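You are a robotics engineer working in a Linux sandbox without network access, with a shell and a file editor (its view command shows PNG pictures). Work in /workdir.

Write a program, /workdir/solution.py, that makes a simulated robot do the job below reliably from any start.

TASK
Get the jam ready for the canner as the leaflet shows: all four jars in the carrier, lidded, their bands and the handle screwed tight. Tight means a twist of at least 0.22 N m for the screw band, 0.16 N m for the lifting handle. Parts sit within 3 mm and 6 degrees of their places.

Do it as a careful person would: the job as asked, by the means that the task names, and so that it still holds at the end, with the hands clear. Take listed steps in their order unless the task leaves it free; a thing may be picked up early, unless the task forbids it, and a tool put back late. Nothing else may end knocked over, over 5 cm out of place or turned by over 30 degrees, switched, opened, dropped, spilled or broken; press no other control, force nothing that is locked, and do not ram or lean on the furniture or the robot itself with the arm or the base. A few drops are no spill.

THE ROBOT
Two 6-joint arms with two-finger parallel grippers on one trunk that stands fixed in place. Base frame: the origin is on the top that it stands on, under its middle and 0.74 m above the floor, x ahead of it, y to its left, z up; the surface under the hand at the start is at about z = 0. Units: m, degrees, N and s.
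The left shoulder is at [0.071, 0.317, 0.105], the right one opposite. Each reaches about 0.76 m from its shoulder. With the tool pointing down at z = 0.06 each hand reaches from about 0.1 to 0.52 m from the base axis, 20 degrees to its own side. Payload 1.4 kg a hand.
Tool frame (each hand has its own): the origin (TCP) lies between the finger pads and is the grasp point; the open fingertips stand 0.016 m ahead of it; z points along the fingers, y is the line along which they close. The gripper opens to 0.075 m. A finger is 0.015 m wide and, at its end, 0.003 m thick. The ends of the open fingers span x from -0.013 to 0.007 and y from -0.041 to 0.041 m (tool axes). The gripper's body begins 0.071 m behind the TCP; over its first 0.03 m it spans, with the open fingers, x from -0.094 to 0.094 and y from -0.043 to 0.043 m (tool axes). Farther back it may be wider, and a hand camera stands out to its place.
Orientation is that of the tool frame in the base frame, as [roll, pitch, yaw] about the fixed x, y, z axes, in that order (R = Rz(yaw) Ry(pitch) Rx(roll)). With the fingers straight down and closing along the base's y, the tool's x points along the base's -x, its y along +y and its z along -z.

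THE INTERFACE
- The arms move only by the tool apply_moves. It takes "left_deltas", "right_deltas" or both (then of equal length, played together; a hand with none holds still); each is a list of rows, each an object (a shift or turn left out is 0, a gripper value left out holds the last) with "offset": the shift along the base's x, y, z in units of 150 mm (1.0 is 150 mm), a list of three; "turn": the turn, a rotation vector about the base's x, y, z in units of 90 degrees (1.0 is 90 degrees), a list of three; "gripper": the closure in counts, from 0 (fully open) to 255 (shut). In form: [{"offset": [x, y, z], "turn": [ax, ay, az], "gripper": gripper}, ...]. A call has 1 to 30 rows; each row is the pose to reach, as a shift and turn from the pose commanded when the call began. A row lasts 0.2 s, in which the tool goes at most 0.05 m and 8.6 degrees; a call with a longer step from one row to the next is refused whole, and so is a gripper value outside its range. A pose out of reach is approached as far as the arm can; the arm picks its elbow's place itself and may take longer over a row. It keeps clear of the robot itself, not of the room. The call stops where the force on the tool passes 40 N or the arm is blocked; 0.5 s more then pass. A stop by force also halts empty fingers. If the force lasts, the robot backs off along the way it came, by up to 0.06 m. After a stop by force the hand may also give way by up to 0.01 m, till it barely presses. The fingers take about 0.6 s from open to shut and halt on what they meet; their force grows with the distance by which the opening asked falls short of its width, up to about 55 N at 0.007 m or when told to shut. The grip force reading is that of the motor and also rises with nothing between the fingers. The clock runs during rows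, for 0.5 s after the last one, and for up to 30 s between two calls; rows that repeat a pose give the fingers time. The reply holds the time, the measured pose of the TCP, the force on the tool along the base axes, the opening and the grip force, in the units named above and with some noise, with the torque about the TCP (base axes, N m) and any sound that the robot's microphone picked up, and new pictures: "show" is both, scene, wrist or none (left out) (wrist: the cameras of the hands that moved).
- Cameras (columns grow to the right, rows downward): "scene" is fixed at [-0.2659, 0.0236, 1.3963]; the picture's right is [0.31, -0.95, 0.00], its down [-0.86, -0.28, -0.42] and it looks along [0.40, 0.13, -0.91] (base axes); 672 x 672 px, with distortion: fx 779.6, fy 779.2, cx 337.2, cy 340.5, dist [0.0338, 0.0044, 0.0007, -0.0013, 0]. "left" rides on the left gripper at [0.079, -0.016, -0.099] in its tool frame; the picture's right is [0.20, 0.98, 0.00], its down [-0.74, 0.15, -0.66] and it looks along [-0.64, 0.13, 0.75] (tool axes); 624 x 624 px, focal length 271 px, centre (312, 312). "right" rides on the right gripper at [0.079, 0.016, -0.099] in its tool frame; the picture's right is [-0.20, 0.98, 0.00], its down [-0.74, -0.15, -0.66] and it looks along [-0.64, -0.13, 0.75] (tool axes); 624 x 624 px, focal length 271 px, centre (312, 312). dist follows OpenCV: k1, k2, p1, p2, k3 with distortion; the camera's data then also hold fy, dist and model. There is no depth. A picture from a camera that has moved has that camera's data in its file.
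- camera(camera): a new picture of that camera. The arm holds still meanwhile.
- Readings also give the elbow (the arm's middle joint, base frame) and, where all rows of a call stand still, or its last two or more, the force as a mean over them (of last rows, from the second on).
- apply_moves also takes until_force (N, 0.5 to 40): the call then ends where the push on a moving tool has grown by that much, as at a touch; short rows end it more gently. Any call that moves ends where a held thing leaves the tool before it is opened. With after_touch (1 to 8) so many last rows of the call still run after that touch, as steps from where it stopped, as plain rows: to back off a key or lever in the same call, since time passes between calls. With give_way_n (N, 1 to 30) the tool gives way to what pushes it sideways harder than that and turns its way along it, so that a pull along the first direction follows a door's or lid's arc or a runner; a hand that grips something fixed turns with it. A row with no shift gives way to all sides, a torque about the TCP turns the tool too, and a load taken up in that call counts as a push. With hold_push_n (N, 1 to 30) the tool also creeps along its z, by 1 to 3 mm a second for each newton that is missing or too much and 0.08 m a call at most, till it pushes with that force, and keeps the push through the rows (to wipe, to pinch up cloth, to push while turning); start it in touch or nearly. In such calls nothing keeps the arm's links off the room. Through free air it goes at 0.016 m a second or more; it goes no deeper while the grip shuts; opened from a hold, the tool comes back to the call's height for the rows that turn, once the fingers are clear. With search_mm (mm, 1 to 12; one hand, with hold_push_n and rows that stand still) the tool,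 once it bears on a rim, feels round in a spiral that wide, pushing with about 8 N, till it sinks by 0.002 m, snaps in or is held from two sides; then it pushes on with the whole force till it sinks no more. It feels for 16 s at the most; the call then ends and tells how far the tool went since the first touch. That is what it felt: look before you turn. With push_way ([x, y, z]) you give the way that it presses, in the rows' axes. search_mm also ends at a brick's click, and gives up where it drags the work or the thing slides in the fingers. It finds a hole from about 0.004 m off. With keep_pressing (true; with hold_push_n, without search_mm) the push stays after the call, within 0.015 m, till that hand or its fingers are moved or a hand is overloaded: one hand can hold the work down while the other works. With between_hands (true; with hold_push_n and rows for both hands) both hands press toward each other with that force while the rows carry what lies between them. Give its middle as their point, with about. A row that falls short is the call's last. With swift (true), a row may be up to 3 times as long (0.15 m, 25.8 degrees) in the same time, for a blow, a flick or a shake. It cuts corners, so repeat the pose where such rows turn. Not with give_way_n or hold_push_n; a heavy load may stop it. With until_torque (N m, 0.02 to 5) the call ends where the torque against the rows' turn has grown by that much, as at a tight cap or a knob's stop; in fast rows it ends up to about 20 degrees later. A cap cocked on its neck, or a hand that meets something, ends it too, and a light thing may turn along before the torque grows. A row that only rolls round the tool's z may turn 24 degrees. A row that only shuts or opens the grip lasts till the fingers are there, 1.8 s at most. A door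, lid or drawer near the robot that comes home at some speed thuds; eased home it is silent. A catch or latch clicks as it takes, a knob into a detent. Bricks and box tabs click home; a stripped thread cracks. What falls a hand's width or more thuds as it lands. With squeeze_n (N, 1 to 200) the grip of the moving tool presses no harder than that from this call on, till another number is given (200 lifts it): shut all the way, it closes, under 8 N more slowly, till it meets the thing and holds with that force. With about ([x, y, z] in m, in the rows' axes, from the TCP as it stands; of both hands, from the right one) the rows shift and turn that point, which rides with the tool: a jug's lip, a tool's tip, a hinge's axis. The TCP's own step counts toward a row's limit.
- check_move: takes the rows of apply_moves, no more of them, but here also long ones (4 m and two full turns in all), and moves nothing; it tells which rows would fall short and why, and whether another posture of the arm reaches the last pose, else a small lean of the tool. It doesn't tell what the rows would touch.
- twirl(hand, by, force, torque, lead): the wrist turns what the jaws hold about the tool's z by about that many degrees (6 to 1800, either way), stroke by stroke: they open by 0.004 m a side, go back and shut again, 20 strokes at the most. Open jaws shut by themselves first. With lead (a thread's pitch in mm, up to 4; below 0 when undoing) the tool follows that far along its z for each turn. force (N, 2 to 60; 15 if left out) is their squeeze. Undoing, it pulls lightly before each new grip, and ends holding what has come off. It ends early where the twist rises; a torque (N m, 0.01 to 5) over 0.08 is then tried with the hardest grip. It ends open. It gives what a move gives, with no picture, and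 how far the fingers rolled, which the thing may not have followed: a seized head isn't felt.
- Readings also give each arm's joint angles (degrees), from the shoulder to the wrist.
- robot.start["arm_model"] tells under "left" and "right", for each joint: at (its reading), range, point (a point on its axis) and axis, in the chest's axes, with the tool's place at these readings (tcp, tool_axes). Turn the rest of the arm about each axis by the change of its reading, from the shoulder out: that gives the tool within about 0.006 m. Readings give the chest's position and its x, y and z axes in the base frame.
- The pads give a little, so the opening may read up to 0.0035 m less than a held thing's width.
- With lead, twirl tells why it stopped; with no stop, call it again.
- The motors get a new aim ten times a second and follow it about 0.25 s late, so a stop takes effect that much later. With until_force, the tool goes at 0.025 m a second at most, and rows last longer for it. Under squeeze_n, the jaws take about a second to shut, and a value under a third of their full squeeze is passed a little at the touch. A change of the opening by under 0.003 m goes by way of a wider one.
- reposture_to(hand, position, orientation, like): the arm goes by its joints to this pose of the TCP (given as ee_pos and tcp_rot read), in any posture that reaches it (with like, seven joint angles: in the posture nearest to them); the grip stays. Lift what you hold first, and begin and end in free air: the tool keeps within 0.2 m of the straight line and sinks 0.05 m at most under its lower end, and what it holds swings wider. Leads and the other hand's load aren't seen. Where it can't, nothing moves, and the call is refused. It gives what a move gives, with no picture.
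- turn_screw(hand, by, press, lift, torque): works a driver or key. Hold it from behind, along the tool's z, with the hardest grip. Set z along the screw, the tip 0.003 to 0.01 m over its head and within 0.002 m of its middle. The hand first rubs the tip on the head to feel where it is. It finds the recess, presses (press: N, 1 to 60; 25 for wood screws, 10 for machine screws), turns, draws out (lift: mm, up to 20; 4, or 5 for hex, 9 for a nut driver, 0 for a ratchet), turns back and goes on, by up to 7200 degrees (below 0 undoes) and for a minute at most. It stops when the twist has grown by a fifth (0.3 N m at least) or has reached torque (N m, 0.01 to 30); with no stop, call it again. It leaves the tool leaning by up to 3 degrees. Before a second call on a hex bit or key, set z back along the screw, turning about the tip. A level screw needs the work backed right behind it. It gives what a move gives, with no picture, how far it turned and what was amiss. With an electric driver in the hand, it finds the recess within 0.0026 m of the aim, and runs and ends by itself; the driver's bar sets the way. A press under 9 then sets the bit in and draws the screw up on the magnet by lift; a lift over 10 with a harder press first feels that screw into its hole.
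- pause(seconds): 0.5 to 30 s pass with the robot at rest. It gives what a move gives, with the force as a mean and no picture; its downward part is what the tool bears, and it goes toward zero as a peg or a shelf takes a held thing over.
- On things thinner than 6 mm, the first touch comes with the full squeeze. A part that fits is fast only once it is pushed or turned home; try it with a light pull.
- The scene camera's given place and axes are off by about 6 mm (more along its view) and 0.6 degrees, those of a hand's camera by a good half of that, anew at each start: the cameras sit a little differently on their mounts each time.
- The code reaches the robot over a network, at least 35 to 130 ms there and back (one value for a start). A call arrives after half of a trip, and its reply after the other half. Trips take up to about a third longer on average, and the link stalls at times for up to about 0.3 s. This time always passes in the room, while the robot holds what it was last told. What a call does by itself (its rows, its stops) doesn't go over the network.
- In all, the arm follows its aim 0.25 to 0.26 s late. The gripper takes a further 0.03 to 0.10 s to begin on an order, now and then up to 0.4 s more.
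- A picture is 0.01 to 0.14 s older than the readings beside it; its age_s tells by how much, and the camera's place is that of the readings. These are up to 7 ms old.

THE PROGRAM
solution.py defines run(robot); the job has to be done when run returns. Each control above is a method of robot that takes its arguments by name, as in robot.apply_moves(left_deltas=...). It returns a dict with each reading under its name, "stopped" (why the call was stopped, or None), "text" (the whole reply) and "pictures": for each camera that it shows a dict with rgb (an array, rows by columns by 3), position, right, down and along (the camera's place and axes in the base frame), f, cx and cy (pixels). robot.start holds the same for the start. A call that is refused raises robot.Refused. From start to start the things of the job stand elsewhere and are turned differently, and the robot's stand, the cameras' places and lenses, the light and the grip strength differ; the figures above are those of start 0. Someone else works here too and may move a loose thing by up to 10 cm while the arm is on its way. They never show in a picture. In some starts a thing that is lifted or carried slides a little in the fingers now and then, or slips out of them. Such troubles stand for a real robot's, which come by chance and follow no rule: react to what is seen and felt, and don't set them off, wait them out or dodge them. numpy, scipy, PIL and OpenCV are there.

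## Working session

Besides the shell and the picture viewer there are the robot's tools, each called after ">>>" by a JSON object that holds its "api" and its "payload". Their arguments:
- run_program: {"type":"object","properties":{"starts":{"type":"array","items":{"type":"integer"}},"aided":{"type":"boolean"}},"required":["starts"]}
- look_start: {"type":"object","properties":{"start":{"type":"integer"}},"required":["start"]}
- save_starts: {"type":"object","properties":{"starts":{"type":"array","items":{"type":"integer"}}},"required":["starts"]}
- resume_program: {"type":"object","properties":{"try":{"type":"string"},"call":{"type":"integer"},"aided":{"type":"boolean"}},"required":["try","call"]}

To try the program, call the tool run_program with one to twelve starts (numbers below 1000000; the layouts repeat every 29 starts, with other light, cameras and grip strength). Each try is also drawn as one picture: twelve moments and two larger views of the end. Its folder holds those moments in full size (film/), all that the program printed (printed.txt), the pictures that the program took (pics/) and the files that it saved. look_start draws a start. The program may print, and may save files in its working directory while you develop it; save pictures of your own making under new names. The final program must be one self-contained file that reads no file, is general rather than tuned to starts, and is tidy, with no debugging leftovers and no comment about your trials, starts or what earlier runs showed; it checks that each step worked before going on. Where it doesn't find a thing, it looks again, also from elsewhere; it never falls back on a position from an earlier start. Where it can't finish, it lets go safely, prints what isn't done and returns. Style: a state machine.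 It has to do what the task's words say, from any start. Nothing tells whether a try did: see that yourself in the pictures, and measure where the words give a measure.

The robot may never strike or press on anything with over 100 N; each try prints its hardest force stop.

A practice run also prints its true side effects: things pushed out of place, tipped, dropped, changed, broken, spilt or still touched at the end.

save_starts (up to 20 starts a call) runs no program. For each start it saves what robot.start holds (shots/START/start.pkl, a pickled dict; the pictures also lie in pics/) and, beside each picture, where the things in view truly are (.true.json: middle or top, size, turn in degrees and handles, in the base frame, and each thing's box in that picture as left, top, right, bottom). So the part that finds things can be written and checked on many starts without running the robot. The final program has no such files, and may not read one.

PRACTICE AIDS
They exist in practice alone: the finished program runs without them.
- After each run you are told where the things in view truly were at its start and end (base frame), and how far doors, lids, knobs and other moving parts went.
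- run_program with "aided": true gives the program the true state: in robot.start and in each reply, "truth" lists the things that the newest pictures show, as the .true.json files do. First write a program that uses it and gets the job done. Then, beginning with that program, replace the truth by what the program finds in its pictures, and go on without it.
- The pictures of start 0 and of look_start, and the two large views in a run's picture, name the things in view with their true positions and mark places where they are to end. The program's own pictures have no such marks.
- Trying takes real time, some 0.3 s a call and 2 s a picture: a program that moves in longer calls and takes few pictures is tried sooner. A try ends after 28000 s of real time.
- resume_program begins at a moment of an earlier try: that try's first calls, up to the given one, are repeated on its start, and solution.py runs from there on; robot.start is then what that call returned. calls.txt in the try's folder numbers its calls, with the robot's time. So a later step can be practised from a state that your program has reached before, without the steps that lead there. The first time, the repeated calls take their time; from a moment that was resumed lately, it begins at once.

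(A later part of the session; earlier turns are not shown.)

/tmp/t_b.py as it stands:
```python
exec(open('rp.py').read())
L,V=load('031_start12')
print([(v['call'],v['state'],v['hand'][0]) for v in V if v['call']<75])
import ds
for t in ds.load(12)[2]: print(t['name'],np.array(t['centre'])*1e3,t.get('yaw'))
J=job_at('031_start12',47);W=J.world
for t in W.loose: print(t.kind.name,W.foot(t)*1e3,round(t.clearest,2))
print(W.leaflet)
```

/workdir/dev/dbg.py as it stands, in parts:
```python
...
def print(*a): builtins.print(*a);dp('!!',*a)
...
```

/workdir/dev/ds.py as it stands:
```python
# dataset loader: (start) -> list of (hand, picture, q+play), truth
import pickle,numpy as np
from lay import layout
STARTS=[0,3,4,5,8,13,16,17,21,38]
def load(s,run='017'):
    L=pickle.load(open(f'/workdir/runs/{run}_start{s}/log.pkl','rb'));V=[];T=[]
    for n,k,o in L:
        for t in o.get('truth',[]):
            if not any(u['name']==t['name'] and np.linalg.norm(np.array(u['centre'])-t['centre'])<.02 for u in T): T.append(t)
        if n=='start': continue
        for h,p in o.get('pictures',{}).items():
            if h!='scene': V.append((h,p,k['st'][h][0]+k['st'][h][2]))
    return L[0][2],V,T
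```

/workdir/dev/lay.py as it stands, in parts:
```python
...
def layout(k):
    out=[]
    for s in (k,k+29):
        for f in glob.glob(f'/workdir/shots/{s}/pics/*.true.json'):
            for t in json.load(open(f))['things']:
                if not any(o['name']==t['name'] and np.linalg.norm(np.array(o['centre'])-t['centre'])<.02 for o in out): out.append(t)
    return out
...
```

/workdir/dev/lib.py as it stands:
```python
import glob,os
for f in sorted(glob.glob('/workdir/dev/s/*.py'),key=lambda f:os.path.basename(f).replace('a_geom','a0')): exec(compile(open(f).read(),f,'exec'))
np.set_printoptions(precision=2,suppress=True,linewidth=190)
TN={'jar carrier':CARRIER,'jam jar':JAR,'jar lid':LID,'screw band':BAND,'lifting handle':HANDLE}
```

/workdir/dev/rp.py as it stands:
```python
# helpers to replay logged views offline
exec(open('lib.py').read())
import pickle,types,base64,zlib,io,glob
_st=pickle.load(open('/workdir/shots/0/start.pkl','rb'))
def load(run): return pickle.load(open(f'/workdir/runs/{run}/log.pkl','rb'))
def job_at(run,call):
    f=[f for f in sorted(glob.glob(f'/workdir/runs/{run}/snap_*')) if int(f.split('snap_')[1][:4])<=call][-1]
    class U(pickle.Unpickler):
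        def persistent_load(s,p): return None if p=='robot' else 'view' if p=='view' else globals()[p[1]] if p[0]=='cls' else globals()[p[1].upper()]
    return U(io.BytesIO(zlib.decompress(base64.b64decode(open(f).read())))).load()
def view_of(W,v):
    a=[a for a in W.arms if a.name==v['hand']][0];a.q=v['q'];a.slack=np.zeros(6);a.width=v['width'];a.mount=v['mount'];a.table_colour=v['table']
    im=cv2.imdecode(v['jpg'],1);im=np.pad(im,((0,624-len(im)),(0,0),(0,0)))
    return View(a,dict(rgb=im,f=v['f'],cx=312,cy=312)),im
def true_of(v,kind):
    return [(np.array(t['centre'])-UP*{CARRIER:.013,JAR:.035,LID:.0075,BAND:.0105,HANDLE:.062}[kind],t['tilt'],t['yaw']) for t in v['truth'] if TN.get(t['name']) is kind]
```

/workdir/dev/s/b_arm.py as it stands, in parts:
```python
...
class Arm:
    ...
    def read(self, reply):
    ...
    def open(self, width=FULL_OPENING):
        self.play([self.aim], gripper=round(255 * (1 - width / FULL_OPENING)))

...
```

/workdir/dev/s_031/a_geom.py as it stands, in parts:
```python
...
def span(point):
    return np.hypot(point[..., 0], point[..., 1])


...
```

View /tmp/m0.png

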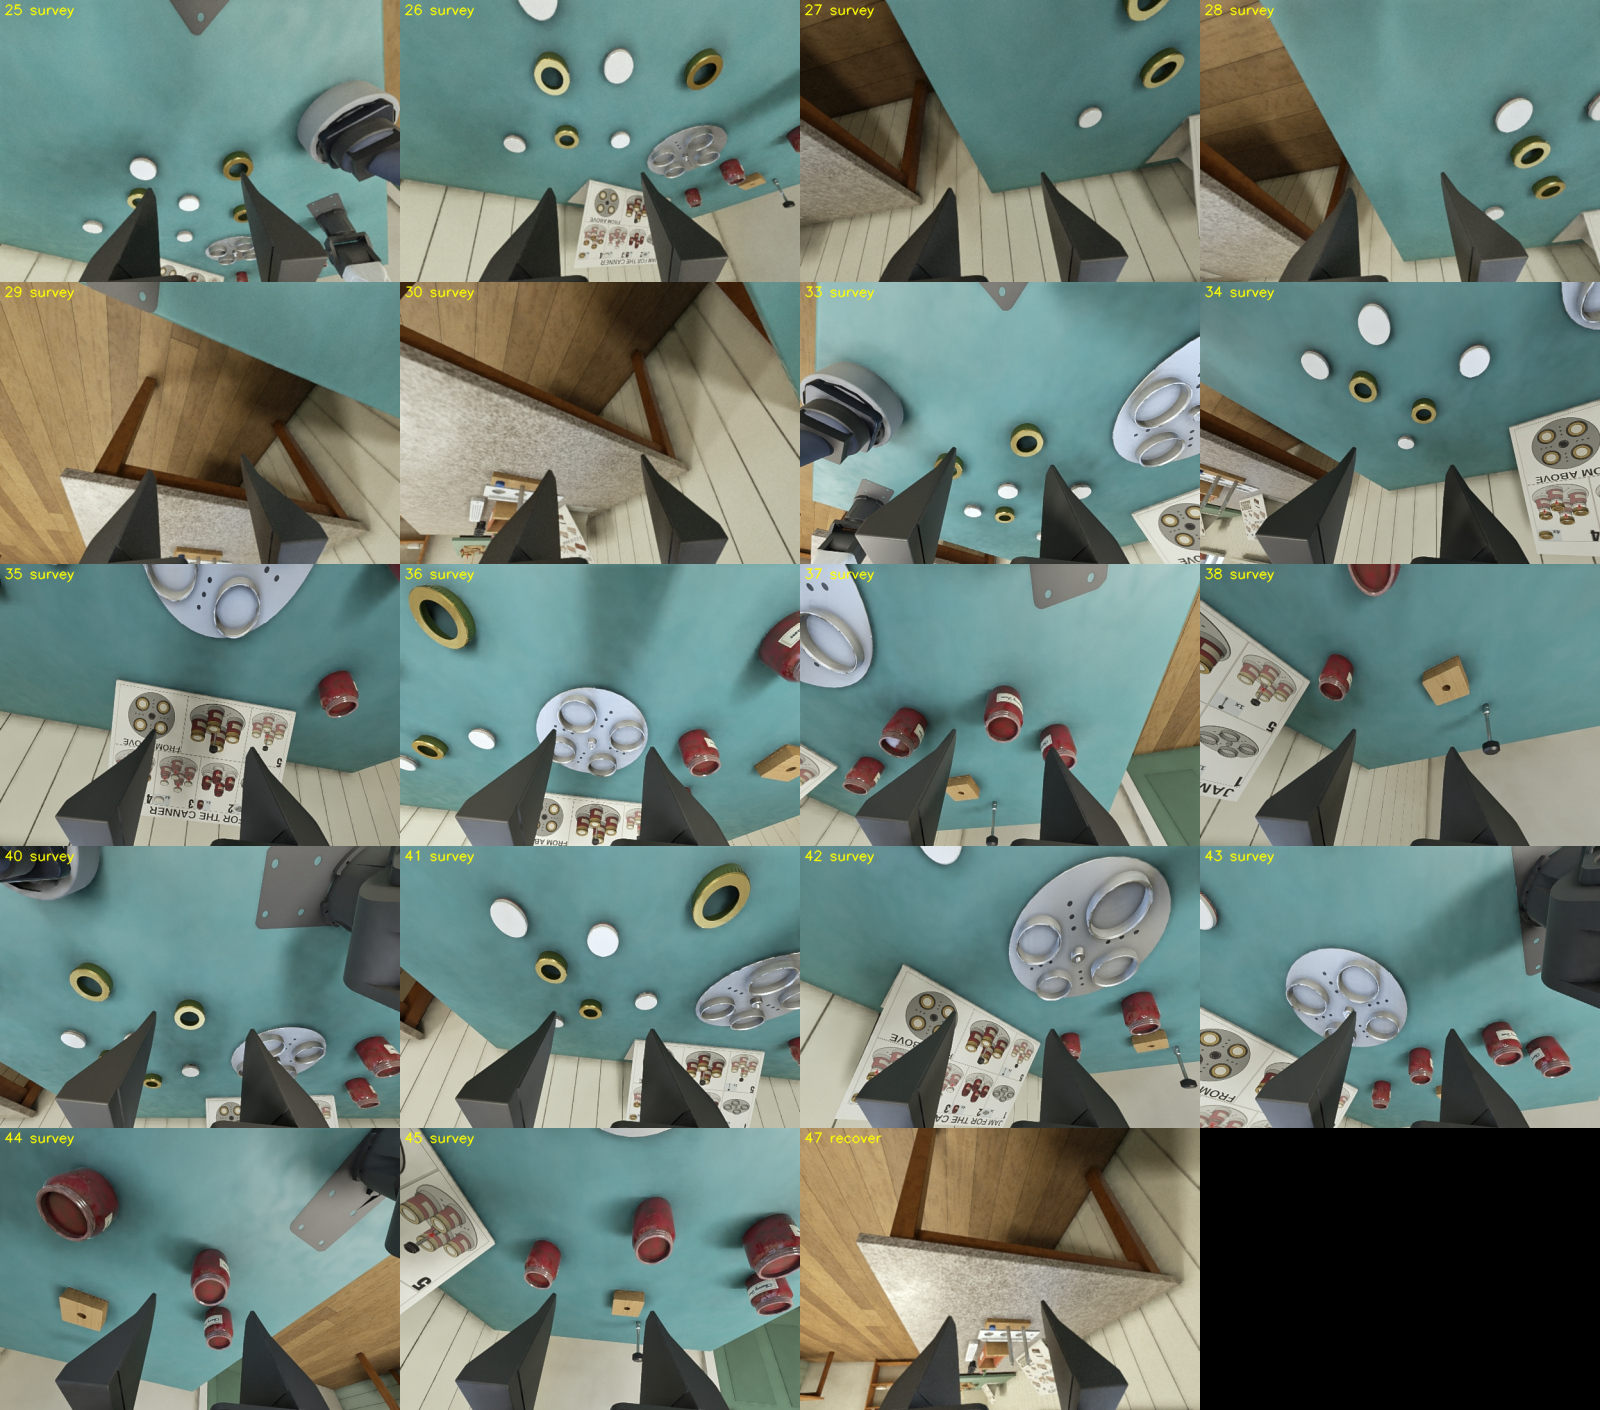

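```bash
cd /workdir/dev && PYTHONPATH=. python /tmp/t_b.py | tail -n +2; PYTHONPATH=. python - <<'P'
exec(open('rp.py').read())
L,V=load('031_start12')
for v in V[:30]:
    print(v['call'],[(t['name'],np.array(t['centre'])*1e3) for t in v['truth'] if 'handle' in t['name'] or 'hold' in t['name'] or 'block' in t['name']])
import ds
for s in range(29):
    T=ds.load(s)[2];print(s,[(t['name'],(np.array(t['centre'])*1e3).round()) for t in T if 'handle' in t['name'] or 'hold' in t['name'] or 'block' in t['name']])
P
```

```text
Traceback (most recent call last):
  File "/tmp/t_b.py", line 1, in <module>
    exec(open('rp.py').read())
    ~~~~^^^^^^^^^^^^^^^^^^^^^^
  File "<string>", line 2, in <module>
  File "<string>", line 2, in <module>
  File "/workdir/dev/s/a_geom.py", line 11, in <module>
    import cv2
ModuleNotFoundError: No module named 'cv2'
Traceback (most recent call last):
  File "<stdin>", line 1, in <module>
  File "<string>", line 2, in <module>
  File "<string>", line 2, in <module>
  File "/workdir/dev/s/a_geom.py", line 11, in <module>
    import cv2
ModuleNotFoundError: No module named 'cv2'
```

```bash
cd /workdir/dev && echo $PYTHONPATH; python - < /tmp/t_b.py | tail -n +2;  python - <<'P'
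exec(open('rp.py').read())
L,V=load('031_start12')
for v in V[:30]:
    print(v['call'],[(t['name'],np.array(t['centre'])*1e3) for t in v['truth'] if 'handle' in t['name'] or 'hold' in t['name'] or 'block' in t['name']])
import ds
for s in range(29):
    T=ds.load(s)[2];print(s,[(t['name'],(np.array(t['centre'])*1e3).round()) for t in T if 'handle' in t['name'] or 'hold' in t['name'] or 'block' in t['name']])
P
```

```text
8 [('lifting handle', array([272., 802.,  62.]))]
9 [('lifting handle', array([272., 802.,  62.]))]
10 [('lifting handle', array([272., 802.,  62.]))]
11 [('lifting handle', array([272., 802.,  62.])), ('handle holder', array([323., 690.,  14.]))]
12 [('lifting handle', array([272., 802.,  62.])), ('handle holder', array([323., 690.,  14.]))]
13 [('lifting handle', array([272., 802.,  62.]))]
14 [('lifting handle', array([272., 802.,  62.])), ('handle holder', array([323., 690.,  14.]))]
15 [('lifting handle', array([272., 802.,  62.])), ('handle holder', array([323., 690.,  14.]))]
16 [('lifting handle', array([272., 802.,  62.])), ('handle holder', array([323., 690.,  14.]))]
20 [('lifting handle', array([272., 802.,  62.])), ('handle holder', array([323., 690.,  14.]))]
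21 [('lifting handle', array([272., 802.,  62.])), ('handle holder', array([323., 690.,  14.]))]
22 [('lifting handle', array([272., 802.,  62.])), ('handle holder', array([323., 690.,  14.]))]
23 [('lifting handle', array([272., 802.,  62.])), ('handle holder', array([323., 690.,  14.]))]
24 [('lifting handle', array([272., 802.,  62.])), ('handle holder', array([323., 690.,  14.]))]
25 [('lifting handle', array([272., 802.,  62.])), ('handle holder', array([323., 690.,  14.]))]
26 [('lifting handle', array([272., 802.,  62.])), ('handle holder', array([323., 690.,  14.]))]
27 [('lifting handle', array([272., 802.,  62.])), ('handle holder', array([323., 690.,  14.]))]
28 [('lifting handle', array([272., 802.,  62.])), ('handle holder', array([323., 690.,  14.]))]
29 [('lifting handle', array([272., 802.,  62.])), ('handle holder', array([323., 690.,  14.]))]
30 [('lifting handle', array([272., 802.,  62.])), ('handle holder', array([323., 690.,  14.]))]
33 [('lifting handle', array([272., 802.,  62.]))]
34 [('lifting handle', array([272., 802.,  62.]))]
35 [('lifting handle', array([272., 802.,  62.]))]
36 [('lifting handle', array([272., 802.,  62.])), ('handle holder', array([323., 690.,  14.]))]
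37 [('lifting handle', array([272., 802.,  62.])), ('handle holder', array([323., 690.,  14.]))]
38 [('lifting handle', array([272., 802.,  62.])), ('handle holder', array([323., 690.,  14.]))]
40 [('lifting handle', array([272., 802.,  62.]))]
41 [('lifting handle', array([272., 802.,  62.]))]
42 [('lifting handle', array([272., 802.,  62.]))]
43 [('lifting handle', array([272., 802.,  62.]))]
0 [('lifting handle', array([244., 437.,  62.])), ('handle holder', array([323., 590.,  14.]))]Traceback (most recent call last):
  File "<stdin>", line 5, in <module>
  File "/workdir/dev/ds.py", line 6, in load
    L=pickle.load(open(f'/workdir/runs/{run}_start{s}/log.pkl','rb'));V=[];T=[]
                  ~~~~^^^^^^^^^^^^^^^^^^^^^^^^^^^^^^^^^^^^^^^^^^^^^^
FileNotFoundError: [Errno 2] No such file or directory: '/workdir/runs/017_start12/log.pkl'
Traceback (most recent call last):
  File "<stdin>", line 7, in <module>
  File "/workdir/dev/ds.py", line 6, in load
    L=pickle.load(open(f'/workdir/runs/{run}_start{s}/log.pkl','rb'));V=[];T=[]
                  ~~~~^^^^^^^^^^^^^^^^^^^^^^^^^^^^^^^^^^^^^^^^^^^^^^
FileNotFoundError: [Errno 2] No such file or directory: '/workdir/runs/017_start1/log.pkl'
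```

```bash
cd /workdir/dev && cat lay.py; python - <<'P'
exec(open('lib.py').read())
from lay import layout
B=[np.array([.06,.3,0]),np.array([.06,-.3,0])]
for s in range(29):
    T=layout(s);o=[]
    for t in T:
        c=np.array(t['centre']);r=min(span(c-b) for b in B)
        if t['name']=='lifting handle' or (r>.47 and t['name'] in TN): o.append(f"{t['name'].split()[-1]} ({c[0]*1e3:.0f},{c[1]*1e3:.0f}) r{r*1e3:.0f}")
    print(s,len(T),o)
P
```

```text
import json,glob,numpy as np,cv2,pickle
def layout(k):
    out=[]
    for s in (k,k+29):
        for f in glob.glob(f'/workdir/shots/{s}/pics/*.true.json'):
            for t in json.load(open(f))['things']:
                if not any(o['name']==t['name'] and np.linalg.norm(np.array(o['centre'])-t['centre'])<.02 for o in out): out.append(t)
    return out
if __name__=='__main__':
  for part in range(2):
    W,H=480,250;S=300
    im=np.full((H*4,W*4,3),255,np.uint8)
    for i,k in enumerate(range(part*16,min(29,part*16+16))):
        ox,oy=i%4*W,i//4*H
        P=lambda p:(int(ox+W/2-p[1]*S),int(oy+H-15-p[0]*S))
        cv2.rectangle(im,(ox,oy),(ox+W,oy+H),(0,0,0),1)
        for s in (1,-1):
            cv2.circle(im,P((.06,.3*s)),12,(0,0,0),-1);cv2.ellipse(im,P((.06,.3*s)),(int(.45*S),int(.45*S)),0,170,370,(200,200,200),1)
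        cv2.circle(im,P((0,0)),12,(90,90,90),-1)
        L=layout(k);n={}
        for t in L:
            c=t['centre'];n[t['name']]=n.get(t['name'],0)+1
            col={'jar carrier':(150,150,150),'jam jar':(0,0,200),'jar lid':(255,150,0),'screw band':(0,170,220),'lifting handle':(0,0,0),'handle holder':(40,90,140),'leaflet':(0,160,0)}[t['name']]
            if t['name'] in('leaflet','handle holder'):
                a=np.radians(t['yaw']);R=np.array([[np.cos(a),-np.sin(a)],[np.sin(a),np.cos(a)]])
                cv2.polylines(im,[np.array([P(c[:2]+R@(np.array(t['size'][:2])/2*v)) for v in ([1,1],[1,-1],[-1,-1],[-1,1])])],True,col,1)
            else: cv2.circle(im,P(c),int(t['size'][0]/2*S),col,-1)
        cv2.putText(im,f"{k} j{n.get('jam jar')} l{n.get('jar lid')} b{n.get('screw band')}",(ox+4,oy+14),0,.45,(0,0,0),1)
    cv2.imwrite(f'/tmp/m{part}.png',im)
0 15 ['lid (543,-195) r494', 'band (527,-13) r548', 'handle (244,437) r229']
1 16 ['handle (189,324) r131']
2 16 ['lid (458,4) r496', 'handle (569,393) r517']
3 16 ['handle (119,400) r116']
4 16 ['handle (401,584) r444']
5 16 ['lid (562,-314) r502', 'handle (260,375) r214']
6 15 ['jar (457,571) r481', 'handle (119,496) r205']
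7 16 ['handle (432,305) r372']
8 16 ['jar (519,620) r560', 'lid (486,94) r473', 'band (450,7) r488', 'handle (396,444) r366']
9 15 ['jar (435,-16) r470', 'band (380,-707) r518', 'handle (199,35) r299']
10 16 ['lid (470,-18) r498', 'handle (298,356) r244']
11 15 []
12 16 ['jar (492,562) r505', 'lid (535,-111) r511', 'band (458,-19) r487', 'handle (272,802) r545']
13 16 ['jar (455,603) r498', 'band (493,-105) r475', 'handle (282,533) r322']
14 16 ['jar (434,616) r490', 'handle (205,386) r169']
15 16 ['jar (484,539) r487', 'band (536,-93) r519', 'handle (329,699) r481']
16 16 ['jar (553,199) r503', 'lid (422,-626) r487', 'handle (299,206) r257']
17 16 ['jar (566,270) r507', 'lid (524,-376) r470', 'handle (379,427) r343']
18 15 ['handle (221,692) r424']
19 16 ['handle (71,-111) r189']
20 16 ['jar (462,55) r471', 'handle (227,467) r236']
21 16 ['jar (466,590) r499', 'handle (413,712) r543']
22 15 ['band (536,5) r560', 'handle (398,386) r349']
23 16 ['band (545,-81) r532', 'handle (367,186) r327']
24 16 ['jar (427,604) r477', 'handle (215,305) r155']
25 16 ['band (454,-15) r486', 'handle (444,554) r460']
26 15 ['jar (503,484) r480', 'lid (529,-202) r479', 'band (479,-65) r480', 'handle (87,596) r297']
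27 16 ['handle (419,248) r363']
28 16 ['jar (280,783) r531', 'jar (462,551) r474', 'handle (110,531) r236']
```

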